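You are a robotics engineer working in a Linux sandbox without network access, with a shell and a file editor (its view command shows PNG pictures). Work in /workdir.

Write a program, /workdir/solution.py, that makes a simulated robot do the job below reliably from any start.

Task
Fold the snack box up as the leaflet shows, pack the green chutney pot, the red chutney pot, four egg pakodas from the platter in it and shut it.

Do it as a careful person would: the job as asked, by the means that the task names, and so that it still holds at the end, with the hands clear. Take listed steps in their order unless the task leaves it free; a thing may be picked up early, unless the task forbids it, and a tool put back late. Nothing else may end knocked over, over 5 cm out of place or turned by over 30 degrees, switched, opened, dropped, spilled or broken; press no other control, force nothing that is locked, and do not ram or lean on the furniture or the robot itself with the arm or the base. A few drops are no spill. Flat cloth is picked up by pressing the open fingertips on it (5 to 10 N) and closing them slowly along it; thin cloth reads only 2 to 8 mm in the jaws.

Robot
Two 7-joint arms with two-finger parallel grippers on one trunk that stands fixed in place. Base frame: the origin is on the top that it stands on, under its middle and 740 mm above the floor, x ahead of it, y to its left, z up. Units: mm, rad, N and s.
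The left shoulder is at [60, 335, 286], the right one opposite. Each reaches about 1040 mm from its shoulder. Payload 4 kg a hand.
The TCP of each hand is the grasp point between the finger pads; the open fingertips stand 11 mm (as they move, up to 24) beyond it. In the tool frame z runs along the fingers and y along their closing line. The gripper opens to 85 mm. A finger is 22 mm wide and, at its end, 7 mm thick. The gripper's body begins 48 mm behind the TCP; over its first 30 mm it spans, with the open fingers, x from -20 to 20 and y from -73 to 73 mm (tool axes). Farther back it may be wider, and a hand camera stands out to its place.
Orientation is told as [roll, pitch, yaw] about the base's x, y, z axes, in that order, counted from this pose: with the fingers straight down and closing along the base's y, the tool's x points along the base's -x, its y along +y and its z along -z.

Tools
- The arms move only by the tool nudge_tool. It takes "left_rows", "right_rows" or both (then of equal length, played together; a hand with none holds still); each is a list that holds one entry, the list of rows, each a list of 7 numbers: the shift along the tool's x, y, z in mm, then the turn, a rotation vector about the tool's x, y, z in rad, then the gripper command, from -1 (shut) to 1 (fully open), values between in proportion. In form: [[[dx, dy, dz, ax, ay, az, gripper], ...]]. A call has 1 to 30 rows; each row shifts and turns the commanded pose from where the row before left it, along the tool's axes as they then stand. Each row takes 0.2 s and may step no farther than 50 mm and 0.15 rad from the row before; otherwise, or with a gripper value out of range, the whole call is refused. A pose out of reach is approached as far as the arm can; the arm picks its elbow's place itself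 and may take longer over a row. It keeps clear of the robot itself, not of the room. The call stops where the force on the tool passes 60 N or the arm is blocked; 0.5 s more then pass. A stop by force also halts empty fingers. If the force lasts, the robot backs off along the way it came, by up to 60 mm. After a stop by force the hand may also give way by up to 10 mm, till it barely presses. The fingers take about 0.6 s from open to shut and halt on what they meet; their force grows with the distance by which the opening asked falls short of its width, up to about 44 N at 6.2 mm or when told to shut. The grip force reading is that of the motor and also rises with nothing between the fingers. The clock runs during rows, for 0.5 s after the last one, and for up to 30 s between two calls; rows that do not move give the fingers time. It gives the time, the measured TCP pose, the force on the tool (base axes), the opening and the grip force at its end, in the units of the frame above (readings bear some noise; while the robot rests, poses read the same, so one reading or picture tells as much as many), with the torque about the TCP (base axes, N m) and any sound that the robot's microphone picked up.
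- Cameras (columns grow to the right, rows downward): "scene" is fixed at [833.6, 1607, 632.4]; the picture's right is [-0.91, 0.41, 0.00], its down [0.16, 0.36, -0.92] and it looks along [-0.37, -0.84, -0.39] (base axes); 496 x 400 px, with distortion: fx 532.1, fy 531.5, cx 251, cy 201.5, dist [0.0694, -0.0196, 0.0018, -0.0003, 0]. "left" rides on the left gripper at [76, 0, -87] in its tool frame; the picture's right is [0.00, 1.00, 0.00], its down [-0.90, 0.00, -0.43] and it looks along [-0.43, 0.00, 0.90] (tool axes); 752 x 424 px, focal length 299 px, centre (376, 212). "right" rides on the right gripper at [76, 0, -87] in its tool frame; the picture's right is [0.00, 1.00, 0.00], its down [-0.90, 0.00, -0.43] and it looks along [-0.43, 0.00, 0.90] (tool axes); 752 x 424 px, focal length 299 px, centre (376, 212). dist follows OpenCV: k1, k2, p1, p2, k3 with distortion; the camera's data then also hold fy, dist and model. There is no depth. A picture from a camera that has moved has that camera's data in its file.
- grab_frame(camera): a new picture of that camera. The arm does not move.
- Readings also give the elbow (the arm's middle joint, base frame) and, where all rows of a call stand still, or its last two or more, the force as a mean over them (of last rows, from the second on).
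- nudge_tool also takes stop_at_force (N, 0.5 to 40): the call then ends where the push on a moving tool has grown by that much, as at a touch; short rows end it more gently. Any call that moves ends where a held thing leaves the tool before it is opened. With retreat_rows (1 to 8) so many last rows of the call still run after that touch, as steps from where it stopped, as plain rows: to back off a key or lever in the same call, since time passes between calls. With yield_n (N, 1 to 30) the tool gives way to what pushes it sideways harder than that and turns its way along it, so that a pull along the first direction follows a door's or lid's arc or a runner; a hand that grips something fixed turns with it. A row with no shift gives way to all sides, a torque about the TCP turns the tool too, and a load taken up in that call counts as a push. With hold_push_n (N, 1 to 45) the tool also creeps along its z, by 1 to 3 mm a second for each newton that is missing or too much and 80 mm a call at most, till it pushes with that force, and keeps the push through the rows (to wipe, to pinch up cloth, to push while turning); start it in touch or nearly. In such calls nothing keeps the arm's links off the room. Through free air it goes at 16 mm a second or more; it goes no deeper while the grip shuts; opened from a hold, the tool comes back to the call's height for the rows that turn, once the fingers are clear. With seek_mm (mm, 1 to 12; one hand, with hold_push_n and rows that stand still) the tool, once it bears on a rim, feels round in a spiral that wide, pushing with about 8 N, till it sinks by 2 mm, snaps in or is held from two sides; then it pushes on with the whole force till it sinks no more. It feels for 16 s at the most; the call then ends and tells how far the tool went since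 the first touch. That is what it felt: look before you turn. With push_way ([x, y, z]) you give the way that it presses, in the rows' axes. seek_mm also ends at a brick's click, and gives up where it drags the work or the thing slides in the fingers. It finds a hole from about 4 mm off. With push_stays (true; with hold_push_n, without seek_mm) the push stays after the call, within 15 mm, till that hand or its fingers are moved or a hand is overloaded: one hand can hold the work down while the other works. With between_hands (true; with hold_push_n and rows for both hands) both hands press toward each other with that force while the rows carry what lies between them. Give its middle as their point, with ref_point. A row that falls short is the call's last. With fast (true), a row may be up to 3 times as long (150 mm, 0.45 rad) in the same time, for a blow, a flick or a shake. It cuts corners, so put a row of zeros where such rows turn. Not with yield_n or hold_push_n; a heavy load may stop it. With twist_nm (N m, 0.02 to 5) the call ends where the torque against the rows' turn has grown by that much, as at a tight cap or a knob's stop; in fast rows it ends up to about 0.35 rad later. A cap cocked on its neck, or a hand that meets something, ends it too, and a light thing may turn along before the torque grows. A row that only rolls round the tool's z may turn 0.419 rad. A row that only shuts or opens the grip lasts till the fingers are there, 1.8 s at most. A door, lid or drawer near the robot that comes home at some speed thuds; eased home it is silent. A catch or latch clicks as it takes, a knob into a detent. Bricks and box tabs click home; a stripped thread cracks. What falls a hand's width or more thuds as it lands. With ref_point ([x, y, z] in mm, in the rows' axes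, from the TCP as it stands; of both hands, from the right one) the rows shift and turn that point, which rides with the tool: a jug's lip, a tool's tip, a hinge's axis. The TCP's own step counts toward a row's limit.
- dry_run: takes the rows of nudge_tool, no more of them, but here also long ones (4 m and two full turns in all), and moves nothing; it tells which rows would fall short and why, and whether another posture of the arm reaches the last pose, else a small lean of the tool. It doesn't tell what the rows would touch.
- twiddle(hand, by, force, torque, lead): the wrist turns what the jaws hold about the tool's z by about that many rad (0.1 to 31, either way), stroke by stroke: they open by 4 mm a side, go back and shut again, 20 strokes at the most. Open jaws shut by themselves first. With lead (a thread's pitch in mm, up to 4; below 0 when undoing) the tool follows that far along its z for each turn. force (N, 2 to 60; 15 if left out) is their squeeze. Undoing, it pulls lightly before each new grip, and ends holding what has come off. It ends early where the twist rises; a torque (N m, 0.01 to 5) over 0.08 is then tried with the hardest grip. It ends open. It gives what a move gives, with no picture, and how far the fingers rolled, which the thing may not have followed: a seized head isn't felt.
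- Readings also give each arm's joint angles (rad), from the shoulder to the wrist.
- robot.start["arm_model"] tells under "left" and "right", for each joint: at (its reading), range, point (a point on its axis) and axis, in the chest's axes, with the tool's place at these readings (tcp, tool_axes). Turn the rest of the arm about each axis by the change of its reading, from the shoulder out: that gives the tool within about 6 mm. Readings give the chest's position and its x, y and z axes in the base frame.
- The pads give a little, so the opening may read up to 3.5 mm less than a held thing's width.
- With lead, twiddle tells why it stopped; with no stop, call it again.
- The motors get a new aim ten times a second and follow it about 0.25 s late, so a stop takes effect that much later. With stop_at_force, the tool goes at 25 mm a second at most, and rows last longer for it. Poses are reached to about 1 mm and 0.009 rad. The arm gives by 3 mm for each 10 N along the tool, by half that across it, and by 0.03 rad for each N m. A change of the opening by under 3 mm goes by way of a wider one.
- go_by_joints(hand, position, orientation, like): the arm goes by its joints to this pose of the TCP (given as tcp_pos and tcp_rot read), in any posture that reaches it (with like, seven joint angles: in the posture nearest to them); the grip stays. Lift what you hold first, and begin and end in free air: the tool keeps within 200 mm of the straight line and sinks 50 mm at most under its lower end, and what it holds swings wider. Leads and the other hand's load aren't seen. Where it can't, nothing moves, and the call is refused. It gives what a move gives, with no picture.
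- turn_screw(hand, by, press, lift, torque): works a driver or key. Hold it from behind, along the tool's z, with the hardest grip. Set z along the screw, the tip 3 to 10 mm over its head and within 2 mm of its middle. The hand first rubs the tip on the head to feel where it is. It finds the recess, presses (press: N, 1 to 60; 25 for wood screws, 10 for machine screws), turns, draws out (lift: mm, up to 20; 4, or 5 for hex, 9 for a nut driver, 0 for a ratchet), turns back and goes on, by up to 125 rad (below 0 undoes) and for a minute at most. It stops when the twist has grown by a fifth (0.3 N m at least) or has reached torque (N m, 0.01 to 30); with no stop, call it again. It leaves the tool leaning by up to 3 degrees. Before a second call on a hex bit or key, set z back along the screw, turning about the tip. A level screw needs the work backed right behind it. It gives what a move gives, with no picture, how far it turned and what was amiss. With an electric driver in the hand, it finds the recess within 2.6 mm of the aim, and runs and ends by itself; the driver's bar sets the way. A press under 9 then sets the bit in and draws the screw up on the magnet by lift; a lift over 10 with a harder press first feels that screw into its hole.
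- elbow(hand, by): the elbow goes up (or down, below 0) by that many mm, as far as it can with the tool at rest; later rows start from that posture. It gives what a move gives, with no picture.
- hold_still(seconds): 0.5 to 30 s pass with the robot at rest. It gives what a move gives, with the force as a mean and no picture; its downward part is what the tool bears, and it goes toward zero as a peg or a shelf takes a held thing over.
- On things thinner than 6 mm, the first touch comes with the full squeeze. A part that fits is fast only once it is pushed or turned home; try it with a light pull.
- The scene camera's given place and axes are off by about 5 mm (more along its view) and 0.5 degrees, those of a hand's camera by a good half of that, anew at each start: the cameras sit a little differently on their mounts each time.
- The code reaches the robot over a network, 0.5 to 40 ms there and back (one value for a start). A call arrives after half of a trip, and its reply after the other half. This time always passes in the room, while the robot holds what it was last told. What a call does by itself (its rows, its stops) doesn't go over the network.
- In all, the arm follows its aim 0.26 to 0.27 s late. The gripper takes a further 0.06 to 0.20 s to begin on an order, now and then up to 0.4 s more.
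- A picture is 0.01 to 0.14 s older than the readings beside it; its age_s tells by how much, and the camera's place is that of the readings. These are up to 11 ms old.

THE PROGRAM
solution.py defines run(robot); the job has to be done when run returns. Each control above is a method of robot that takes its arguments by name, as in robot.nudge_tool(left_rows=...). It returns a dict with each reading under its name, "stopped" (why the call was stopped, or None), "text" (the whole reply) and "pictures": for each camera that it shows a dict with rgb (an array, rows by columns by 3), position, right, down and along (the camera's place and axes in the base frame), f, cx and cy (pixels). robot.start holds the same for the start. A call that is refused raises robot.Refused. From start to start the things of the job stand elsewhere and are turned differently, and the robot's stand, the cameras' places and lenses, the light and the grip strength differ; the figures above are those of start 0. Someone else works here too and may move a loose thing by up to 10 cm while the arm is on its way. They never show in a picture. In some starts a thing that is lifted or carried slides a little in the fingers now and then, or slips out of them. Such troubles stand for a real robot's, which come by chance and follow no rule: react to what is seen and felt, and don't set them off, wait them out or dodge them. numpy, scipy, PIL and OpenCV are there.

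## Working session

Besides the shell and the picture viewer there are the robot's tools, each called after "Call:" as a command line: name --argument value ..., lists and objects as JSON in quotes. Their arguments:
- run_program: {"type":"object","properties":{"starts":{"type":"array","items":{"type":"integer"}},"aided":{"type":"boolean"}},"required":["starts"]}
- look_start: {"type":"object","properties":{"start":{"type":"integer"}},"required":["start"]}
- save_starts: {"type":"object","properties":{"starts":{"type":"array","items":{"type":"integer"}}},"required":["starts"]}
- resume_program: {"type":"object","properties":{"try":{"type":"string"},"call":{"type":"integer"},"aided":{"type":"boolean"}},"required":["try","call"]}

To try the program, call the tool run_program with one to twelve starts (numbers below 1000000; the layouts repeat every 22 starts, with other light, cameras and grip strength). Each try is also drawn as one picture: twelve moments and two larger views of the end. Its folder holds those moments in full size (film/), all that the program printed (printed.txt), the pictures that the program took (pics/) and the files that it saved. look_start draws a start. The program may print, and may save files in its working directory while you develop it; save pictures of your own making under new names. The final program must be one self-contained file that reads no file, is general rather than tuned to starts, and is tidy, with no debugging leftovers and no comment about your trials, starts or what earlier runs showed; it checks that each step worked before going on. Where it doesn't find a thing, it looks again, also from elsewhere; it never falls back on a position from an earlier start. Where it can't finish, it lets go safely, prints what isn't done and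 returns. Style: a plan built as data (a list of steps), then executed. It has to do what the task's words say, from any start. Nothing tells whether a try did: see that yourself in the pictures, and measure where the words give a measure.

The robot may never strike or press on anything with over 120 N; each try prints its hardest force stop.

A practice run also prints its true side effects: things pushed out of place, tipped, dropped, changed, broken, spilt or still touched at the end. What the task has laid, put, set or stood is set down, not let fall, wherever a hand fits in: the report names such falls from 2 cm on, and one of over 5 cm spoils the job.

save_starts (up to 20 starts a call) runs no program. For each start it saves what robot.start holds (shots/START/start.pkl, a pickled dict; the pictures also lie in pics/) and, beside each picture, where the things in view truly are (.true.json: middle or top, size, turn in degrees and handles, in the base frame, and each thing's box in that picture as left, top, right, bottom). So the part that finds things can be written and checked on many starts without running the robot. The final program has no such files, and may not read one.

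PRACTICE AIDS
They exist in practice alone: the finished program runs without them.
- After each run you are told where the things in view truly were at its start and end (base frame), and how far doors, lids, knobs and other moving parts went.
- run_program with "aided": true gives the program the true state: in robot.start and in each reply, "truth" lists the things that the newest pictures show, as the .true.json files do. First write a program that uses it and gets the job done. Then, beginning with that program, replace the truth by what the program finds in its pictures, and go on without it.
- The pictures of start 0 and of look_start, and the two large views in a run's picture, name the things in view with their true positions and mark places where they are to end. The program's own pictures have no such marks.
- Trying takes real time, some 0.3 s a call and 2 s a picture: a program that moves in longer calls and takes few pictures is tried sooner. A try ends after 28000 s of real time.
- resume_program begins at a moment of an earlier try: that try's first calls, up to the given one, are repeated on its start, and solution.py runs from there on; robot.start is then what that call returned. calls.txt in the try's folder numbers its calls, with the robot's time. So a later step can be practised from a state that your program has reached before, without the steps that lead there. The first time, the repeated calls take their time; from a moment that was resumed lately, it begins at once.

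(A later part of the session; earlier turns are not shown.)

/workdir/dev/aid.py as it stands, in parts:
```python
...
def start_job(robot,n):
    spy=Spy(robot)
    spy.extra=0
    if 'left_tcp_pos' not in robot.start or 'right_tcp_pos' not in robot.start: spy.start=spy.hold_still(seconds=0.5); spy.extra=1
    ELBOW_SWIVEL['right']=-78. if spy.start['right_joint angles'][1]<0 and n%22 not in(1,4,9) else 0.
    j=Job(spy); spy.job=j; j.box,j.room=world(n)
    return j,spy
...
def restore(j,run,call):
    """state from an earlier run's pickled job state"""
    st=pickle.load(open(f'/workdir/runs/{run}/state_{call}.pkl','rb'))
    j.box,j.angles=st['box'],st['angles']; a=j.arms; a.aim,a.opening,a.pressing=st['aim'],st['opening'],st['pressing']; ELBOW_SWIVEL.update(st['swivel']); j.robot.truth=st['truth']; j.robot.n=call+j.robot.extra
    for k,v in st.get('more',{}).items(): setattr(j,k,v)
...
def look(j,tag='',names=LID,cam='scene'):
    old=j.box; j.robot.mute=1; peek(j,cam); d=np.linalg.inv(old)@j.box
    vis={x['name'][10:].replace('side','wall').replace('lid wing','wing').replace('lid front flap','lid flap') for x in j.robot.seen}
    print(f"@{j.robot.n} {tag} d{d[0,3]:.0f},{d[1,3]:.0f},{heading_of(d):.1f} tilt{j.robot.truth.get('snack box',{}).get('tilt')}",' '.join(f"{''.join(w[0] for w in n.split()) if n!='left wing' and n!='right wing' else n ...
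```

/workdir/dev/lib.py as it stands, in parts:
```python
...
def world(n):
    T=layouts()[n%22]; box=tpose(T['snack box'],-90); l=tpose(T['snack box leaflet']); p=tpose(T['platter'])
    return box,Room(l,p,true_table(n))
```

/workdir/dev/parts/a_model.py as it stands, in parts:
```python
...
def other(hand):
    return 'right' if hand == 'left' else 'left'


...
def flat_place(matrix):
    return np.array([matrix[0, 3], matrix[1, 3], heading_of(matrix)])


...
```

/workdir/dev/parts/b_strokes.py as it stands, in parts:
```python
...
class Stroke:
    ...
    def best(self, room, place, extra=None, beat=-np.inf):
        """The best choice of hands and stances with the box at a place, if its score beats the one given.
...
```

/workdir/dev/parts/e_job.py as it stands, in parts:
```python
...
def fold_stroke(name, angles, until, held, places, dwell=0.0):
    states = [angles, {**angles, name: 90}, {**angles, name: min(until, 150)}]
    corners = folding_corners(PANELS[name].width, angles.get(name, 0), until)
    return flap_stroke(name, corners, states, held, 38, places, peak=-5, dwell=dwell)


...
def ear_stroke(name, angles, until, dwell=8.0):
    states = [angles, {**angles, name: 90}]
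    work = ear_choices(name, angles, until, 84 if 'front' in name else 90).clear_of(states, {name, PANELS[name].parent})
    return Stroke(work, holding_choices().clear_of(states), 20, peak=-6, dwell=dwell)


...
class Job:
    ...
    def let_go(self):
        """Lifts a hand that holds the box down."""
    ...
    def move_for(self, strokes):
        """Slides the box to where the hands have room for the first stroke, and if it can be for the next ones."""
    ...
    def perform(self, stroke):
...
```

```bash
cd /workdir; cat dev/parts/c_motion.py dev/parts/d_slide.py
```

```text
# ---------------------------------------------------------------- moving the arms

DOWN_POSE = np.diag([-1.0, 1, -1])


class Arms:
    """Sends rows to the robot and keeps track of what each hand was last told."""

    def __init__(self, robot):
        self.robot = robot
        self.reading = dict(robot.start)
        self.aim = {hand: self.tool(hand) for hand in HANDS}
        self.opening = {hand: min(self.reading[f'{hand}_opening'], FULL_OPENING) for hand in HANDS}
        self.pressing = {}

    def tool(self, hand):
        axes = Rotation.from_euler('xyz', self.reading[f'{hand}_tcp_rot']).as_matrix() @ DOWN_POSE
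        return pose(self.reading[f'{hand}_tcp_pos'], axes)

    def force(self, hand):
        return np.array(self.reading[f'{hand}_ft_force'])

    def width(self, hand):
        return self.reading[f'{hand}_opening']

    def note(self, reply):
        self.reading.update(reply)
        return reply

    def play(self, paths, openings=None, stride=40.0, swing=0.14, carrying=False, **options):
        """Leads the hands through equally many poses each; returns why the robot stopped, if it did. Card that
        comes off the fingers ends the move only if something is being carried."""
        count = len(next(iter(paths.values())))
        openings = {hand: np.broadcast_to((openings or {}).get(hand, self.opening[hand]), count) for hand in paths}
        moment, hitches = 0, 0
        while moment < count:
            rows, aims, moments = self.make_rows(paths, openings, moment, stride, swing)
            reply = self.note(self.robot.nudge_tool(**{f'{hand}_rows': [rows[hand]] for hand in paths}, **options))
            stopped = reply['stopped']
            for hand in paths:
                self.aim[hand] = self.tool(hand) if stopped else aims[hand]
                self.opening[hand] = (rows[hand][-1][6] + 1) / 2 * FULL_OPENING
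            if not stopped:
                moment = moments[-1]
            elif 'left the tool' in stopped and not carrying and hitches < 6:
                moment, hitches = moments[int(re.search(r'row (\d+)', stopped).group(1)) - 1], hitches + 1
            else:
                return stopped
        return None

    def make_rows(self, paths, openings, moment, stride, swing):
        """One call's rows from a moment of the paths on, the aims they end at and the moment due at each row."""
        rows, aims, moments = {hand: [] for hand in paths}, {hand: self.aim[hand] for hand in paths}, [moment]
        while moment < len(next(iter(paths.values()))) and len(moments) <= 30:
            steps = {hand: np.linalg.inv(aims[hand]) @ path[moment] for hand, path in paths.items()}
            turns = {hand: Rotation.from_matrix(step[:3, :3]).as_rotvec() for hand, step in steps.items()}
            parts = 1 + int(max(max(np.linalg.norm(steps[hand][:3, 3]) / stride, np.linalg.norm(turns[hand]) / swing)
                                for hand in paths))
            for hand in paths:
                shift, twist = steps[hand][:3, 3] / parts, turns[hand] / parts
                grip = float(2 * openings[hand][moment] / FULL_OPENING - 1)
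                rows[hand].append([*shift.tolist(), *twist.tolist(), grip])
                aims[hand] = aims[hand] @ pose(shift, Rotation.from_rotvec(twist).as_matrix())
            moment += parts == 1
            moments.append(moment)
        return rows, aims, moments

    def follow(self, paths, openings=None, **options):
        stopped = self.play(paths, openings, **options)
        if stopped:
            raise Trouble(f'the arm stopped: {stopped}')

    def press(self, hand, force):
        """Presses straight down and keeps the push up till the hand is moved."""
        axes = self.tool(hand)[:3, :3]
        row = [0.0] * 6 + [2 * self.opening[hand] / FULL_OPENING - 1]
        self.note(self.robot.nudge_tool(**{f'{hand}_rows': [[row] * 5]}, hold_push_n=float(force), push_stays=True,
                                        push_way=(axes.T @ unit(give(axes, -UP))).tolist()))

    def wait(self, seconds):
        self.note(self.robot.hold_still(seconds=float(seconds)))

    def settle(self):
        """Takes the poses that free hands have reached as their aims."""
        for hand in HANDS:
            if hand not in self.pressing:
                self.aim[hand] = self.tool(hand)

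    def raise_elbow(self, hand, tool):
        """Goes to a pose by the joints, into the elbow-up posture that the planning assumes. An upper arm that
        starts bent backward stays so, since it might meet a shelf on its way through the upright."""
        now = self.reading[f'{hand}_joint angles']
        backward = now[1] < 0
        ELBOW_SWIVEL[hand] = 78.0 * np.sign(now[2]) * JOINT_SIGNS[hand][2] * -1 if backward else 0.0
        posture = posture_for(hand, tool)[0]
        elbow = arm_spheres(hand, posture)[2] - SHOULDER[hand]
        swing, lift = np.arctan2(elbow[1], elbow[0]), np.arccos(elbow[2] / UPPER_ARM)
        like = np.r_[swing, lift, 0, sum(elbow_angles(posture[2])), posture[3:]] * JOINT_SIGNS[hand]
        if backward:
            like[:3] = like[0] + np.copysign(np.pi, now[0]), -lift, np.copysign(1.75, now[2])
        angles = Rotation.from_matrix(tool[:3, :3] @ DOWN_POSE).as_euler('xyz')
        self.note(self.robot.go_by_joints(hand=hand, position=tool[:3, 3].tolist(), orientation=angles.tolist(),
                                          like=like.tolist()))
        self.settle()


def travel_time(hand, start, tools):
    """A rough time in s from one pose to others."""
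    change = abs(posture_for(hand, tools)[0] - posture_for(hand, start)[0])
    return (change * [2, 2, 0.004, 1, 1, 0.8]).max(-1)


def plan_route(room, box, angles, starts, goals, openings, rng):
    """Paths for both hands from their starts to their goals that keep clear of everything."""
    to_box = np.linalg.inv(box)
    moving = [hand for hand in HANDS if hand in goals]

    def gaps(tools):
        bodies, found = [], []
        for hand in HANDS:
            free, body = room.freedom(hand, tools[hand], hand_spheres(openings[hand]))
            bodies.append(body)
            if hand in moving:
                found += [free, card_gap(carry(to_box, body), BODY_RADII, angles) - 4,
                          (body[..., 2] - BODY_RADII).min(-1) - 20]
        return np.array([*found, sphere_gap(bodies[0], BODY_RADII, bodies[1], BODY_RADII) - 8])

    def through(stations):
        tools = {hand: [] for hand in HANDS}
        for start, end in zip(stations, stations[1:]):
            ends = {hand: posture_for(hand, np.array([start[hand], end[hand]]))[0] for hand in HANDS}
            count = int(max(max(travel_time(hand, start[hand], end[hand]) / 0.2,
                                np.linalg.norm(end[hand][:3, 3] - start[hand][:3, 3]) / 55) for hand in HANDS)) + 1
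            for hand in HANDS:
                tools[hand] += list(tool_for(hand, np.linspace(*ends[hand], 2 * count + 1)[1:]))
        return {hand: np.array(path) for hand, path in tools.items()}

    goals = {**starts, **goals}
    needed = np.minimum(gaps({hand: np.array([starts[hand], goals[hand]]) for hand in HANDS}).min(-1) - 3, 0)
    routes = []
    for attempt in range(400):
        if routes and attempt > routes[0][0] + 12:
            break
        size = min(attempt / 40, 1) + 0.3
        stations = [starts]
        offsets = {hand: size * np.r_[rng.normal(0, 80, 2), rng.uniform(0, 200)] for hand in moving}
        for part in [(), (0.5,), (0, 1)][0 if attempt == 0 else 1 + attempt % 2]:
            station = dict(starts)
            for hand in moving:
                ends = posture_for(hand, np.array([starts[hand], goals[hand]]))[0]
                station[hand] = shifted(tool_for(hand, ends[0] + part * (ends[1] - ends[0])), offsets[hand])
            stations.append(station)
        tools = through([*stations, goals])
        if (gaps(tools).min(-1) >= needed).all():
            routes.append((attempt, {hand: tools[hand][1::2] for hand in moving}))
            if attempt == 0:
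                break
    if not routes:
        raise Trouble('no free way for the hands')
    return min((route for _, route in routes), key=lambda route: len(route[moving[0]]))


# ---------------------------------------------------------------- sliding the box to a better place

CELL = np.array([20.0, 20.0, 6.0])      # x, y and heading
CELL_RANGE = np.array([19, 19, 35])
CELL_COST = np.array([0.25, 0.25, 0.3])
GRIP_COST = 7.0


class Slides:
    """The places to which the box can be slid from where it is, with what it costs and the way there."""

    def __init__(self, room, box, angles, depth):
        self.room, self.grips = room, sliding_grips(angles, depth)
        points = card_points(angles)
        raised = (points[:, 2] > 6) | (abs(points[:, :2]) < 92).all(1)
        self.flat, self.raised = points[~raised], points[raised]
        self.weight = np.array([[-20, -30, 0], [-20, 30, 0], [-20 if angles.get('back wall') else -100, 0, 0]])
        self.slack = min(0, self.card_gap(box) - 1)

        cells = np.stack(np.meshgrid(*(np.arange(-n, n + 1) for n in CELL_RANGE), indexing='ij'), -1)
        coords = flat_place(box) + cells * CELL
        near = room.on_table(flat_pose(*np.moveaxis(coords, -1, 0))[..., None, :3, 3]) > -60
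        gaps = np.full(near.shape, -99.0)
        gaps[near] = np.concatenate([self.card_gap(flat_pose(*part.T))
                                     for part in np.array_split(coords[near], 40)])
        free = gaps > self.slack
        self.coords, self.gaps = coords[free], gaps[free]
        self.places = flat_pose(*self.coords.T)
        count = len(self.coords)
        index = np.full(np.add(free.shape, 1), -1)
        index[:-1, :-1, :-1][free] = np.arange(count)
        stands = room.on_table(carry(self.places, self.weight)) > 10
        stands[index[tuple(CELL_RANGE)]] = True

        self.holds = list(product(HANDS, range(len(self.grips.costs))))
        edges = []
        for layer, (hand, grip) in enumerate(self.holds, 1):
            spare = self.hand_room(hand, grip, self.places)
            held = np.r_[spare > 0, False]
            toll = 1 + np.clip(1 - np.minimum(spare, self.gaps) / 15, 0, 1) * 4
            for axis in range(3):
                beside = np.roll(index, -1, axis)[:-1, :-1, :-1][free]
                nodes = np.flatnonzero(held[:-1] & held[beside])
                edges.append([layer * count + nodes, layer * count + beside[nodes],
                              CELL_COST[axis] * np.maximum(toll[nodes], toll[beside[nodes]])])
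            nodes = np.flatnonzero(held[:-1] & stands)
            edges.append([nodes, layer * count + nodes, (GRIP_COST + self.grips.costs[grip]) / 2 + 0 * nodes])
        starts, ends, costs = (np.concatenate(part) for part in zip(*edges))
        graph = sparse.csr_matrix((costs, (starts, ends)), shape=[count * (len(self.holds) + 1)] * 2)
        costs, self.previous = csgraph.dijkstra(graph, False, index[tuple(CELL_RANGE)], True)
        self.costs = costs[:count]

    def card_gap(self, places):
        return self.room.card_room(places, self.flat, self.raised) - 9

    def hand_room(self, hand, grip, places):
        tools = places @ self.grips.keys[grip, -1]
        spans = np.linalg.norm(tools[:, :3, 3] - WRIST * tools[:, :3, 2] - SHOULDER[hand], axis=-1)
        spare = np.minimum(spans - 250, 726 - spans)
        spare[spare > 0] = self.room.freedom(hand, tools[spare > 0], self.grips.spheres[-1])[0]
        return spare - 3

    def best_for(self, strokes, tries=260):
        """The place that suits the first stroke, and the ones after it as well as can be."""
        nodes = np.flatnonzero(np.isfinite(self.costs) & (self.gaps > 0))
        nodes = nodes[strokes[0].promise(self.room, self.places[nodes]) > -12] if len(nodes) else nodes
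        if not len(nodes):
            return None

        def worth(scores):
            return scores[0] + sum(0.7 ** n * np.maximum(score, -25) for n, score in enumerate(scores[1:], 1))

        bounds = worth([stroke.promise(self.room, self.places[nodes]) for stroke in strokes])
        bounds -= 0.3 * self.costs[nodes]
        found, beat = None, -np.inf
        for _ in range(tries):
            at = bounds.argmax()
            if bounds[at] <= beat + 2:
                break
            node, scores = nodes[at], []
            for stroke in strokes:
                pick = stroke.best(self.room, self.places[node])
                scores.append(pick.score if pick and pick.room > 0 else -99)
                if scores[0] == -99:
                    break
            value = worth(scores) - 0.3 * self.costs[node]
            if scores[0] > -99 and value > beat:
                found, beat = node, value
            apart = np.linalg.norm((self.coords[nodes] - self.coords[node]) / CELL * [1, 1, 0.6], axis=1)
            bounds -= np.clip(bounds[at] - value, 0, 30) * 0.6 * np.exp(-(apart / 2) ** 2)
            bounds[at] = -np.inf
        return found

    def legs_to(self, node):
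        """For each grip on the way to a place: the hand, the grip's poses and the places that the box passes."""
        chain = [node]
        while self.previous[chain[-1]] >= 0:
            chain.append(self.previous[chain[-1]])
        legs = []
        for layer, states in groupby(chain[::-1], lambda state: state // len(self.coords)):
            nodes = np.array(list(states)) % len(self.coords)
            if layer:
                hand, grip = self.holds[layer - 1]
                legs.append((hand, self.grips.paths[grip], self.straighten(hand, grip, self.coords[nodes])))
        return legs

    def straighten(self, hand, grip, corners):
        def line(start, end):
            return np.linspace(start, end, int(np.abs((end - start) / CELL).max() * 2) + 2)[1:]

        def spare(coords):
            places = flat_pose(*coords.T)
            return min(self.card_gap(places).min(), self.hand_room(hand, grip, places).min(), 12)

        way, at = [corners[:1]], 0
        while at < len(corners) - 1:
            to = next((to for to in range(len(corners) - 1, at + 1, -1)
                       if spare(line(corners[at], corners[to])) > spare(corners[at:to + 1]) - 3), at + 1)
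            way.append(line(corners[at], corners[to]))
            at = to
        return flat_pose(*np.vstack(way).T)
```

```bash
cd /workdir; cat dev/parts/e_job.py dev/aid.py dev/lib.py dev/showlog.py dev/angles.py
```

```text
# ---------------------------------------------------------------- the job

def hovering(tool, opening):
    """The pose straight above, with the fingertips over the walls."""
    tip = tool[2, 3] + fingertip(opening) * tool[2, 2] - tip_reach(tool[:3, :3], UP, opening)
    return shifted(tool, max(0, HOVER - tip) * UP)


def underlay(*names):
    """Points that must lie on the table for work on these panels."""
    outlines = [PANELS[name].outline for name in names]
    return np.vstack([outline.mean(0) + 0.7 * (outline - outline.mean(0)) for outline in outlines])


def flap_stroke(name, corners, states, held, force, places, **more):
    work = flap_choices(name, corners, places).clear_of(states, family(name))
    return Stroke(work, holding_choices(held).clear_of(states), force, np.cross(PANELS[name].out, UP),
                  sweep=card_points(states[0], family(name)), support=underlay(held, name), **more)


def fold_stroke(name, angles, until, held, places, dwell=0.0):
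    states = [angles, {**angles, name: 90}, {**angles, name: min(until, 150)}]
    corners = folding_corners(PANELS[name].width, angles.get(name, 0), until)
    return flap_stroke(name, corners, states, held, 38, places, peak=-5, dwell=dwell)


def nudge_stroke(name, angles):
    """Presses a standing side wall home."""
    corners = [(22, 64), (22, 38), (8, 38), (-5, 38), (-5, 38), (16, 38), (18, 64)]
    return flap_stroke(name, corners, [angles], 'floor', 25, (-54, -27, 0, 27, 54))


def ear_stroke(name, angles, until, dwell=8.0):
    states = [angles, {**angles, name: 90}]
    work = ear_choices(name, angles, until, 84 if 'front' in name else 90).clear_of(states, {name, PANELS[name].parent})
    return Stroke(work, holding_choices().clear_of(states), 20, peak=-6, dwell=dwell)


def front_stroke(angles):
    states = [angles, {**angles, 'inner wall': 50}, {**angles, 'front wall': 90, 'inner wall': 50}]
    work = flap_choices('inner wall', front_corners(), (-20, 0, 20)).clear_of(states, family('front wall'))
    return Stroke(work, holding_choices().clear_of(states), 35, -V, peak=-5, dwell=3)


def roll_stroke(angles):
    states = [angles, {**angles, 'front wall': 90, 'wall top': 45, 'inner wall': 45}]
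    return Stroke(roll_choices().clear_of([angles], family('front wall')), holding_choices().clear_of(states), 25)


class Job:
    def __init__(self, robot):
        self.robot, self.arms = robot, Arms(robot)
        self.rng = np.random.default_rng(0)
        self.room = self.box = None
        self.angles = {}

    def travel(self, goals, openings=None):
        arms = self.arms
        arms.settle()
        starts = {hand: arms.tool(hand) for hand in HANDS}
        openings = {**arms.opening, **(openings or {})}
        widest = {hand: max(openings[hand], arms.opening[hand]) for hand in HANDS}
        route = plan_route(self.room, self.box, self.angles, starts, goals, widest, self.rng)
        arms.follow(route, openings, stride=75, swing=0.3, fast=True)

    def let_go(self):
        """Lifts a hand that holds the box down."""
        arms = self.arms
        for hand, seat in list(arms.pressing.items()):
            del arms.pressing[hand]
            goal = shifted(hovering(seat, arms.opening[hand]), 8 * UP)
            for path in ([shifted(seat, 14 * UP), goal], [goal]):
                arms.settle()
                if arms.tool(hand)[2, 3] < goal[2, 3] - 8:
                    arms.follow({hand: path})

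    def effort(self, hand, tools):
        """What it costs to get to some poses; a hand that presses there already is best left."""
        seat = self.arms.pressing.get(hand, self.arms.tool(hand))
        stays = abs(tools - seat)[:, :3].max(1) @ [40, 40, 40, 1] < 6
        return np.where(stays, -3, 1.5 * travel_time(hand, seat, tools))

    def choose(self, stroke):
        pick = stroke.best(self.room, self.box, self.effort)
        if pick is None or pick.room < -6:
            raise Trouble('the hands have no room there')
        return pick

    def make_way(self, worker, tools):
        """A goal for the idle hand, if it would be in the way of the other one at these poses."""
        arms, idle = self.arms, other(worker)
        bodies = self.room.freedom(worker, tools, hand_spheres(FULL_OPENING))[1].reshape(-1, 3)
        radii = np.tile(BODY_RADII, len(tools))
        toward = self.box[:3, 3] - SHOULDER[idle]
        azimuths = np.degrees(np.arctan2(toward[1], toward[0])) + np.arange(-90, 91, 15)
        spots = np.array([arms.tool(idle)] + [
            pose(SHOULDER[idle] * [1, 1, 0] + reach * level(azimuth) + height * UP, tool_axes(-UP, level(azimuth + roll)))
            for azimuth, reach, height, roll in product(azimuths, (300, 400, 500, 600), (180, 330), (-70, 0, 70))])
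        free, body = self.room.freedom(idle, spots, hand_spheres(arms.opening[idle]))
        apart = sphere_gap(body, BODY_RADII, bodies, radii)
        apart = np.minimum(apart, card_gap(carry(np.linalg.inv(self.box), body), BODY_RADII, self.angles) + 15)
        if apart[0] > 25 and spots[0, 2, 3] > 110:
            return {}
        inside = self.room.on_table(spots[:, None, :3, 3])
        scores = np.minimum(np.min([free, apart - 25, inside + 150], 0), 15) - 3 * travel_time(idle, spots[0], spots)
        return {idle: spots[1 + scores[1:].argmax()]}

    def slide(self, hand, grip, places):
        """Pinches a wall and leads the box through some places."""
        arms = self.arms
        self.let_go()
        goals = {hand: hovering(self.box @ grip[0], PINCH_OPENING), **self.make_way(hand, places[::3] @ grip[1])}
        self.travel(goals, {hand: PINCH_OPENING})
        arms.follow({hand: self.box @ grip[[0, 1, 1]]})
        arms.follow({hand: self.box @ grip[[1, 1, 1]]}, {hand: 0})
        if not 1 < arms.width(hand) < 14:
            raise Trouble('the fingers have missed the wall')
        arms.follow({hand: shifted(places[1:], 1.5 * UP) @ grip[1]}, carrying=True)
        self.box = flat_pose(*flat_place(arms.tool(hand) @ np.linalg.inv(grip[1])))
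        arms.follow({hand: self.box @ grip[[1, 1, 1, 1, 0]]}, {hand: [0, 18, 18, 18, 18]})

    def move_for(self, strokes):
        """Slides the box to where the hands have room for the first stroke, and if it can be for the next ones."""
        slides = Slides(self.room, self.box, self.angles, 26)
        node = slides.best_for(strokes)
        if node is None:
            raise Trouble('there is no place for the box where the hands have room')
        for leg in slides.legs_to(node):
            self.slide(*leg)

    def get_ready(self, stroke):
        """Picks hands and stances for a stroke and takes the hands there."""
        pick = self.choose(stroke)
        worker, holder = pick.hand, other(pick.hand)
        openings = {worker: stroke.work.openings[0]}
        goals = {worker: hovering(self.box @ stroke.work.paths[pick.work, 0], openings[worker])}
        if stroke.hold:
            seat = self.box @ stroke.hold.paths[pick.hold, 0]
            if holder not in self.arms.pressing or self.effort(holder, seat[None])[0] >= 0:
                openings[holder] = stroke.hold.openings[0]
                goals[holder] = hovering(seat, openings[holder])
        if holder in goals or not stroke.hold:
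            self.let_go()
        if not stroke.hold:
            goals.update(self.make_way(worker, self.box @ stroke.work.keys[pick.work]))
        self.travel(goals, openings)
        return pick

    def hold_down(self, stroke, pick):
        arms, holder = self.arms, other(pick.hand)
        if holder not in arms.pressing:
            arms.settle()
            seat = self.box @ stroke.hold.paths[pick.hold, 0]
            arms.follow({holder: [shifted(seat, rise * UP) for rise in (12, 4, -2)]})
            arms.pressing[holder] = seat
        if abs(arms.force(holder)[2] - stroke.force) > 0.15 * stroke.force:
            arms.press(holder, stroke.force)
        if arms.force(holder)[2] < 0.6 * stroke.force:
            raise Trouble('the holding hand finds nothing to press on')

    def perform(self, stroke):
        pick = self.get_ready(stroke)
        self.hold_down(stroke, pick)
        hand, path, openings = pick.hand, self.box @ stroke.work.paths[pick.work], stroke.work.openings
        self.arms.follow({hand: path[:stroke.peak]}, {hand: openings[:stroke.peak]})
        if stroke.peak:
            if not openings.any():
                self.push_home(hand)
            if stroke.dwell:
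                self.arms.wait(stroke.dwell)
            self.arms.follow({hand: path[stroke.peak:]}, {hand: openings[stroke.peak:]})
        return pick

    def push_home(self, hand):
        """Makes up for the arm's give, till the fingertip stands where it was sent."""
        arms, tip = self.arms, fingertip(0) * UP[None]
        wanted = carry(arms.aim[hand], tip)[0]
        for _ in range(3):
            missing = wanted - carry(arms.tool(hand), tip)[0]
            if np.linalg.norm(missing) < 1.8 or np.linalg.norm(arms.force(hand)) > 28:
                break
            arms.follow({hand: [shifted(arms.aim[hand], 1.3 * missing)]})
exec(open('/workdir/dev/lib.py').read())
T0=time.time()
class Spy:
    """logs calls"""
    def __init__(s,robot): s.r=robot; s.start=robot.start; s.Refused=robot.Refused; s.job=None; s.n=0; s.quiet=False; s.truth={}; s.np=0
    def __getattr__(s,k):
        f=getattr(s.r,k)
        def g(**kw):
            r=f(**kw); s.n+=1
            if k=='grab_frame':
                s.np+=1; p=r['pictures'][kw['camera']]
                cv2.imwrite(f"p{s.np:02d}_{kw['camera']}.png",p['rgb'][:,:,::-1]); pickle.dump({**p,'truth':r.get('truth'),'reading':{a:b for a,b in r.items() if a not in('pictures','truth')}},open(f"p{s.np:02d}_{kw['camera']}.pkl",'wb'))
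                t=r.get('truth') or []; s.seen=t['things'] if isinstance(t,dict) else t
                for x in s.seen: s.truth[x['name']]=x
            elif k!='dry_run':
                pickle.dump({a:b for a,b in r.items() if a!='pictures'},open('log.pkl','ab'))
                odd=[l[:140] for l in r['text'].split('\n') if l and not l.startswith(('left_','right_','clock','chest','left joints','right joints','stopped'))]
                if not s.quiet or odd or r['stopped']:
                    o=f"#{s.n} t{r['clock']:.0f}"
                    B=s.job.box if s.job is not None and s.job.box is not None else np.eye(4)
                    for h in HANDS:
                        if h+'_rows' in kw or kw.get('hand')==h or k=='hold_still' or (s.job and h in s.job.arms.pressing):
                            R=Rotation.from_euler('xyz',r[h+'_tcp_rot']).as_matrix()@DOWN_POSE
                            tp=carry(np.linalg.inv(B),(np.array(r[h+'_tcp_pos'])+R[:,2]*fingertip(r[h+'_opening']))[None])[0]
                            F=B[:3,:3].T@r[h+'_ft_force']
                            o+=f" | {h[0].upper()} {tp[0]:.0f},{tp[1]:.0f},{tp[2]:.0f} F{F[0]:.0f},{F[1]:.0f},{F[2]:.0f} w{r[h+'_opening']:.0f} de{np.linalg.norm(arm_spheres(h,posture_for(h,pose(r[h+'_tcp_pos'],R))[0])[2]-r[h+'_elbow']):.0f}"
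                    print(o,(r['stopped'] or '')[:100],*odd)
            return r
        return g
def truth_box(spy):
    """box pose from hinge pivots and axes"""
    b=spy.truth['snack box']; M=tpose(b,-90); A=[np.zeros(2)]; Bp=[b['centre'][:2]]
    ang=truth_angles(spy); F=panel_frames(ang)
    for x in spy.seen:
        n=x['name'][10:].replace('side','wall').replace('lid wing','wing').replace('lid front flap','lid flap')
        if n in('left wall','right wall','front wall','back wall','lid','lid flap','inner wall') and 'pivot' in x:
            A.append(carry(F[n],PANELS[n].hinge[None])[0,:2]); Bp.append(x['pivot'][:2])
    A=np.array(A); Bp=np.array(Bp,float)
    if len(A)>2 and np.abs(carry(M,np.c_[A,0*A[:,0]])[:,:2]-Bp).max()<8:
        a=A-A.mean(0); c=Bp-Bp.mean(0); h=np.degrees(np.arctan2((a[:,0]*c[:,1]-a[:,1]*c[:,0]).sum(),(a*c).sum()))
        t=Bp.mean(0)-turn(UP,h)[:2,:2]@A.mean(0); M=flat_pose(*t,h)
    return M
def truth_angles(spy):
    return {k[10:].replace('side','wall').replace('lid wing','wing').replace('lid front flap','lid flap'):x['now'] for k,x in spy.truth.items() if 'now' in x}
def start_job(robot,n):
    spy=Spy(robot)
    spy.extra=0
    if 'left_tcp_pos' not in robot.start or 'right_tcp_pos' not in robot.start: spy.start=spy.hold_still(seconds=0.5); spy.extra=1
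    ELBOW_SWIVEL['right']=-78. if spy.start['right_joint angles'][1]<0 and n%22 not in(1,4,9) else 0.
    j=Job(spy); spy.job=j; j.box,j.room=world(n)
    return j,spy
def peek(j,cam,tag=''):
    spy=j.robot; spy.grab_frame(camera=cam); old=j.box
    if any(x['name']=='snack box' for x in spy.seen): j.box=truth_box(spy)
    d=np.linalg.inv(old)@j.box; a=truth_angles(spy); ch={k:round(v) for k,v in a.items() if abs(v-j.angles.get(k,0))>1.5}
    j.angles.update(a)
    keep(j)
    if getattr(spy,"mute",0): return
    print(f'>> {tag} #{spy.n} moved {d[0,3]:.1f},{d[1,3]:.1f},{heading_of(d):.1f} tilt',spy.truth.get('snack box',{}).get('tilt'),ch,f'[{time.time()-T0:.0f}s]')
def home(j):
    for h in HANDS:
        t=j.arms.tool(h); p=t[:3,3].copy(); d=p-SHOULDER[h]; az=np.degrees(np.arctan2(d[1],d[0]))
        if h=='right':
            j.arms.follow({h:[shifted(t,[-40,40,330-p[2]])]}); az=75; p=SHOULDER[h]+500*level(az); p[2]=330
        j.arms.raise_elbow(h,pose(p,tool_axes(-UP,level(az))))

def restore(j,run,call):
    """state from an earlier run's pickled job state"""
    st=pickle.load(open(f'/workdir/runs/{run}/state_{call}.pkl','rb'))
    j.box,j.angles=st['box'],st['angles']; a=j.arms; a.aim,a.opening,a.pressing=st['aim'],st['opening'],st['pressing']; ELBOW_SWIVEL.update(st['swivel']); j.robot.truth=st['truth']; j.robot.n=call+j.robot.extra
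    for k,v in st.get('more',{}).items(): setattr(j,k,v)
def keep(j):
    a=j.arms; pickle.dump(dict(box=j.box,angles=j.angles,aim=a.aim,opening=a.opening,pressing=a.pressing,swivel=dict(ELBOW_SWIVEL),truth=j.robot.truth),open(f'state_{j.robot.n}.pkl','wb'))
def stepwise(j,stroke,cuts,cam='scene'):
    pick=j.get_ready(stroke)
    if stroke.hold: j.hold_down(stroke,pick)
    hand,path,op=pick.hand,j.box@stroke.work.paths[pick.work],stroke.work.openings
    for a,b in zip([0]+cuts,cuts+[len(path)]):
        s=j.arms.play({hand:path[a:b]},{hand:op[a:b]}); peek(j,cam if cam!='hand' else hand,f'upto {b}')
    return pick
def brief(j,names=('front wall','wall top','inner wall','left wall','right wall','left front ear','right front ear')):
    vis={x['name'] for x in j.robot.seen}
    print('',' '.join(f"{''.join(w[0] for w in n.split())}={j.angles.get(n,0):.1f}" for n in names))
def free_stance(j,hand,point,stances,opening=0):
    a=j.arms; best=None
    for ax in stances:
        T=j.box@tip_pose(np.array(point,float)+tip_reach(ax,UP)*UP,ax,opening)
        f,b=j.room.freedom(hand,T,hand_spheres(opening)); f2,b2=j.room.freedom(other(hand),a.tool(other(hand)),hand_spheres(a.width(other(hand))))
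        g=min(f,sphere_gap(b,BODY_RADII,b2,BODY_RADII),15)-travel_time(hand,a.tool(hand),T)
        if best is None or g>best[0]: best=(g,T)
    return best[1]

LID=('left back ear','right back ear','back wall','lid','left wing','right wing','lid flap','left wall','right wall')
def look(j,tag='',names=LID,cam='scene'):
    old=j.box; j.robot.mute=1; peek(j,cam); d=np.linalg.inv(old)@j.box
    vis={x['name'][10:].replace('side','wall').replace('lid wing','wing').replace('lid front flap','lid flap') for x in j.robot.seen}
    print(f"@{j.robot.n} {tag} d{d[0,3]:.0f},{d[1,3]:.0f},{heading_of(d):.1f} tilt{j.robot.truth.get('snack box',{}).get('tilt')}",' '.join(f"{''.join(w[0] for w in n.split()) if n!='left wing' and n!='right wing' else n[0]+'wg'}={j.angles.get(n,0):.0f}" for n in names if n in vis))
import glob,pickle,json,time,sys,os
_src=''.join(open(f).read() for f in sorted(glob.glob('/workdir/dev/parts/*.py')))
open('/tmp/built_%d.py'%os.getuid(),'w').write(_src)
exec(compile(_src,'/tmp/built_%d.py'%os.getuid(),'exec'))
np.set_printoptions(precision=1,suppress=True,linewidth=200)
def truths(n):
    T={}
    for f in glob.glob(f'/workdir/shots/{n}/pics/*.true.json'):
        for x in json.load(open(f))['things']: T[x['name']]=x
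    return T
def tpose(x,dy=0): return flat_pose(*x['centre'][:2],x['yaw']+dy)
def layouts():
    out={}
    for f in glob.glob('/workdir/shots/*/pics/*.true.json'):
        for x in json.load(open(f))['things']: out.setdefault(int(f.split('/')[3])%22,{})[x['name']]=x
    out[1].setdefault('snack box leaflet',{'centre':[-190,200,0],'yaw':93}); out[13].setdefault('snack box leaflet',{'centre':[460,130,0],'yaw':-130})
    return out
def true_table(n):
    r=np.sqrt(.5); n%=22
    if n==1: return np.array([[1,0,-310],[-1,0,-470],[0,-1,-452],[0,1,-900.]])
    if n==4: return np.array([[1,0,-700],[-1,0,-62],[0,1,-428],[0,-1,-900.]])
    if n==9: return np.array([[1,0,-650],[-1,0,-122],[0,1,-376],[0,-1,-900.]])
    return np.array([[-r,r,-275],[r,-r,-480],[r,r,-940],[-r,-r,-200.]])
def world(n):
    T=layouts()[n%22]; box=tpose(T['snack box'],-90); l=tpose(T['snack box leaflet']); p=tpose(T['platter'])
    return box,Room(l,p,true_table(n))
exec(open('/workdir/dev/lib.py').read())
d=glob.glob(f'/workdir/runs/{sys.argv[1]}*')[0]
f=open(d+'/log.pkl','rb'); L=[]
while True:
    try: L.append(pickle.load(f))
    except EOFError: break
B=pickle.load(open(sorted(glob.glob(d+'/state_*.pkl'),key=lambda s:int(s.split('_')[-1][:-4]))[int(sys.argv[5]) if len(sys.argv)>5 else 0],'rb'))['box']
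for i,r in list(enumerate(L))[int(sys.argv[3]):int(sys.argv[4]) if len(sys.argv)>4 else None]:
    o=f"{i} t{r['clock']:.0f}"
    for h in HANDS:
        if h[0] in sys.argv[2]:
            R=Rotation.from_euler('xyz',r[h+'_tcp_rot']).as_matrix()@DOWN_POSE
            tp=carry(np.linalg.inv(B),(np.array(r[h+'_tcp_pos'])+R[:,2]*fingertip(r[h+'_opening']))[None])[0]; F=B[:3,:3].T@r[h+'_ft_force']
            o+=f" | {h[0].upper()} {tp[0]:.0f},{tp[1]:.0f},{tp[2]:.0f} F{F[0]:.0f},{F[1]:.0f},{F[2]:.0f} w{r[h+'_opening']:.1f} g{r[h+'_finger_force']:.0f}"
    print(o,(r['stopped'] or '')[:60],*[l[:80] for l in r['text'].split('\n') if 'sound' in l or 'click' in l or 'hear' in l])
import glob,pickle,sys
for run in sys.argv[1:]:
    print(run)
    for f in sorted(glob.glob(f'/workdir/runs/{run}*/p[0-9]*.pkl')):
        d=pickle.load(open(f,'rb')); t=d['truth']; t=t['things'] if isinstance(t,dict) else t
        if not t: continue
        a={x['name'][10:]:x['now'] for x in t if 'now' in x}
        r=d['reading']
        print(' ',f.split('/')[-1][:9],f"t{r.get('clock',0):.0f}",' '.join(f"{''.join(w[0] for w in k.split())}={a[k]:.0f}" for k in ('front wall','wall top','inner wall','left side','right side','left front ear','right front ear') if k in a))
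```

```bash
cd /workdir; ls runs | tail -5; ls runs/040_start8; cat runs/040_start8/printed.txt | tail -30; python3 -c "
from PIL import Image
for i in range(6): print(Image.open(f'dev/leaf{i}.png').size)"
```

```text
036_start8
037_start8
038_start8
039_start8
040_start8
calls.txt
film
film.png
log.pkl
p01_scene.pkl
p01_scene.png
pics
printed.txt
solution.py
state_153.pkl
[249.8 596.1 107. ]
@153 slid d-0,1,0.1 tilt0 lf=0 lw=91 rw=91
['snack box', 'green chutney pot', 'snack box inside', 'red chutney pot', 'egg pakoda', 'egg pakoda', 'egg pakoda', 'egg pakoda', 'snack box wall top', 'snack box leaflet', 'snack box front wall', 'snack box inner wall', 'snack box right front ear', 'snack box lid flap', 'snack box right side', 'snack box left side']
(1880, 1060)
(1880, 1060)
(1880, 1060)
(1880, 1060)
(1880, 1060)
(1880, 1060)
```

View /workdir/dev/leaf5.png

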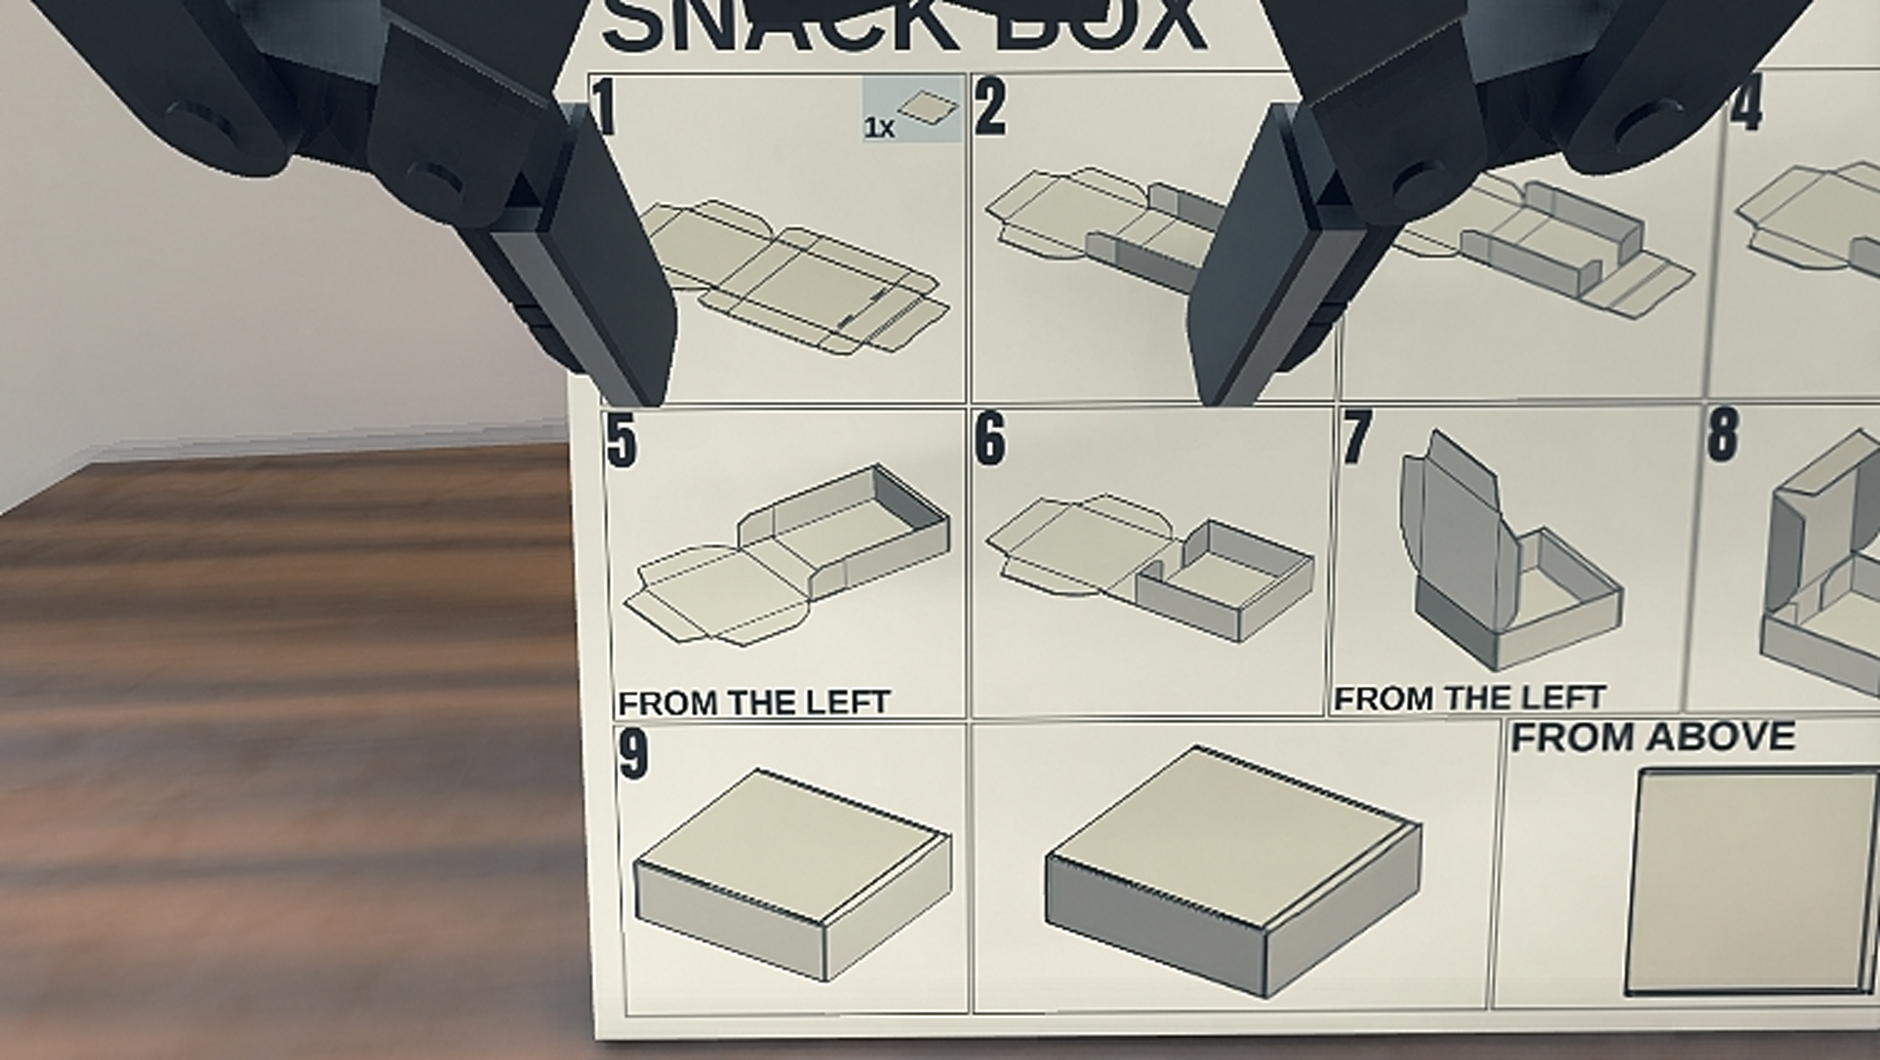

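```bash
cd /workdir; cat > /tmp/t7.py <<'E'
exec(open('/workdir/dev/lib.py').read())
st=pickle.load(open('/workdir/runs/040_start8/state_153.pkl','rb'))
box,room=world(8); box=st['box']; A=st['angles']; ELBOW_SWIVEL.update(st['swivel']); print(A)
for n,s in [(e,ear_stroke(e,A,142)) for e in ('left back ear','right back ear')]+[(n,fold_stroke(n,A,125,'lid',p)) for n,p in (('left wing',(-20,0,20)),('right wing',(-20,0,20)),('lid flap',(-40,0,40)))]:
    print(n,s.best(room,box))
print(json.dumps(st['truth']['snack box lid'],indent=0)[:900])
print({k:(v.get('now'),v.get('range'),v.get('goal')) for k,v in st['truth'].items() if 'now' in v})
E
python3 /tmp/t7.py
```

```text
{'right front ear': 89.6, 'inner wall': 98.0, 'wall top': 81.1, 'front wall': 89.6, 'left back ear': -43.2, 'right wall': 91.4, 'left wing': 0.0, 'left wall': 91.4, 'left front ear': 89.6, 'back wall': 0.2, 'right back ear': -45.0, 'lid flap': 0.0}
left back ear None
right back ear None
left wing Pick(score=np.float64(18.4), room=np.float64(22.0), hand='left', work=np.int64(12), hold=np.int64(115))
right wing Pick(score=np.float64(14.350000000000001), room=np.float64(22.0), hand='right', work=np.int64(7), hold=np.int64(14))
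lid flap Pick(score=np.float64(17.950000000000003), room=np.float64(22.0), hand='right', work=np.int64(18), hold=np.int64(145))Traceback (most recent call last):
  File "/tmp/t7.py", line 6, in <module>
    print(json.dumps(st['truth']['snack box lid'],indent=0)[:900])
                     ~~~~~~~~~~~^^^^^^^^^^^^^^^^^
KeyError: 'snack box lid'
```

```bash
cd /workdir; python3 - <<'E'
import json,glob
seen={}
for f in glob.glob('shots/*/pics/*.true.json'):
    d=json.load(open(f))
    for x in d['things']:
        seen.setdefault(x['name'],x)
print([k for k in d if k!='things'], {k:d[k] for k in d if k!='things'})
for k,x in seen.items():
    if 'box' in k: print({a:b for a,b in x.items() if a not in('box','bbox')})
E
```

```text
['time_s'] {'time_s': 0.0}
{'name': 'snack box', 'centre': [247.0, 432.0, 2.0], 'size': [173.0, 183.0, 3.0], 'yaw': 161.0, 'tilt': 0, 'foot_top_z': [0.0, 3.0]}
{'name': 'snack box inside', 'top': [247.0, 430.0, 3.0], 'size': [146.0, 146.0], 'yaw': 161.0}
{'name': 'snack box inner wall', 'centre': [306.0, 600.0, 2.0], 'handles': [[311.0, 617.0, 2.0]], 'moves': 'turns', 'axis': [0.95, -0.33, 0.0], 'pivot': [297.0, 575.0, 2.0], 'now': 0.0, 'shut_open': [90.0, 0.0]}
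{'name': 'snack box left front ear', 'centre': [393.0, 506.0, 2.0], 'handles': [[390.0, 531.0, 2.0]], 'moves': 'turns', 'axis': [0.95, -0.33, 0.0], 'pivot': [384.0, 478.0, 2.0], 'now': -0.0, 'shut_open': [90.0, 0.0]}
{'name': 'snack box wall top', 'centre': [296.0, 572.0, 2.0], 'moves': 'turns', 'axis': [0.95, -0.33, 0.0], 'pivot': [295.0, 569.0, 2.0], 'now': -0.0, 'shut_open': [90.0, 0.0]}
{'name': 'snack box front wall', 'centre': [286.0, 544.0, 2.0], 'moves': 'turns', 'axis': [0.95, -0.33, 0.0], 'pivot': [277.0, 518.0, 2.0], 'now': -0.0, 'shut_open': [90.0, 0.0]}
{'name': 'snack box leaflet', 'centre': [353.0, 54.0, 133.0], 'size': [420.0, 193.0, 265.0], 'yaw': -139.0, 'tilt': 0, 'foot_top_z': [0.0, 265.0]}
{'name': 'snack box right front ear', 'centre': [179.0, 580.0, 2.0], 'handles': [[191.0, 600.0, 2.0]], 'moves': 'turns', 'axis': [0.95, -0.33, 0.0], 'pivot': [169.0, 552.0, 2.0], 'now': -0.0, 'shut_open': [90.0, 0.0]}
{'name': 'snack box left side', 'centre': [354.0, 395.0, 2.0], 'moves': 'turns', 'axis': [-0.33, -0.95, 0.0], 'pivot': [329.0, 404.0, 2.0], 'now': 0.0, 'shut_open': [90.0, 0.0]}
{'name': 'snack box right side', 'centre': [276.0, 101.0, 2.0], 'moves': 'turns', 'axis': [-0.1, -0.99, 0.0], 'pivot': [249.0, 104.0, 2.0], 'now': 0.0, 'shut_open': [90.0, 0.0]}
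{'name': 'snack box right back ear', 'centre': [288.0, 218.0, 2.0], 'handles': [[286.0, 241.0, 2.0]], 'moves': 'turns', 'axis': [0.99, -0.1, 0.0], 'pivot': [285.0, 189.0, 2.0], 'now': 0.0, 'shut_open': [90.0, 0.0]}
{'name': 'snack box back wall', 'centre': [175.0, 230.0, 2.0], 'moves': 'turns', 'axis': [0.99, -0.1, 0.0], 'pivot': [173.0, 204.0, 2.0], 'now': -0.0, 'shut_open': [90.0, 0.0]}
{'name': 'snack box left back ear', 'centre': [253.0, -193.0, 2.0], 'handles': [[238.0, -214.0, 2.0]], 'moves': 'turns', 'axis': [-0.99, 0.17, 0.0], 'pivot': [259.0, -164.0, 2.0], 'now': 0.0, 'shut_open': [90.0, 0.0]}
```

```bash
cd /workdir; python3 - <<'E'
import json,glob,pickle
seen={}
for f in glob.glob('runs/*/p[0-9]*.pkl'):
    t=pickle.load(open(f,'rb')).get('truth')
    if not t: continue
    t=t['things'] if isinstance(t,dict) else t
    for x in t: seen.setdefault(x['name'],x)
for k,x in seen.items():
    if 'lid' in k or 'box' not in k: print({a:b for a,b in x.items() if a not in('box','bbox')})
E
```

```text
{'name': 'green chutney pot', 'centre': [663.0, 569.0, 26.0], 'size': [46.0, 46.0, 27.0], 'yaw': -129.0, 'tilt': 0, 'foot_top_z': [12.0, 39.0]}
{'name': 'red chutney pot', 'centre': [614.0, 508.0, 26.0], 'size': [46.0, 46.0, 27.0], 'yaw': -129.0, 'tilt': 0, 'foot_top_z': [12.0, 39.0]}
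{'name': 'egg pakoda', 'centre': [490.0, 610.0, 25.0], 'size': [42.0, 38.0, 26.0], 'yaw': 121.0, 'tilt': 0, 'foot_top_z': [12.0, 38.0]}
{'name': 'platter', 'centre': [578.0, 588.0, 6.0], 'size': [165.0, 250.0, 12.0], 'yaw': -129.0, 'tilt': 0, 'foot_top_z': [0.0, 12.0]}
{'name': 'snack box lid flap', 'centre': [348.0, 271.0, 2.0], 'handles': [[352.0, 256.0, 2.0]], 'moves': 'turns', 'axis': [-0.96, -0.29, 0.0], 'pivot': [342.0, 292.0, 2.0], 'now': 0.0, 'shut_open': [90.0, 0.0]}
{'name': 'snack box left lid wing', 'centre': [85.0, 212.0, 2.0], 'handles': [[79.0, 193.0, 2.0]], 'moves': 'turns', 'axis': [-0.93, -0.37, 0.0], 'pivot': [80.0, 233.0, 2.0], 'now': 0.0, 'shut_open': [90.0, 0.0]}
{'name': 'snack box lid', 'centre': [53.0, 309.0, 2.0], 'moves': 'turns', 'axis': [-0.37, 0.93, 0.0], 'pivot': [133.0, 341.0, 2.0], 'now': -0.1, 'shut_open': [90.0, 0.0]}
```

```bash
cd /workdir; cat > solution.py <<'E'
exec(open('/workdir/dev/aid.py').read())
def run(robot):
    j,spy=start_job(robot,8); restore(j,'040_start8',153); a=j.arms; spy.quiet=1
    for n,p,until,dw in (('left wing',(-20,0,20),150,8),('right wing',(-20,0,20),150,8),('lid flap',(-40,0,40),163,15)):
        pick=j.perform(fold_stroke(n,j.angles,until,'lid',p,dwell=dw)); j.angles[n]=85
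        look(j,n,cam=pick.hand); look(j,n,cam=other(pick.hand))
    j.let_go(); look(j,'done')
    S=[ear_stroke(e,j.angles,142) for e in ('left back ear','right back ear')]
    j.move_for(S); print(flat_place(j.box)); look(j,'slid')
    for e in ('left back ear','right back ear'):
        pick=j.perform(ear_stroke(e,j.angles,142)); j.angles[e]=80
        look(j,e,cam=pick.hand)
    j.let_go(); look(j,'done')
E
```

```text
(no output)
```

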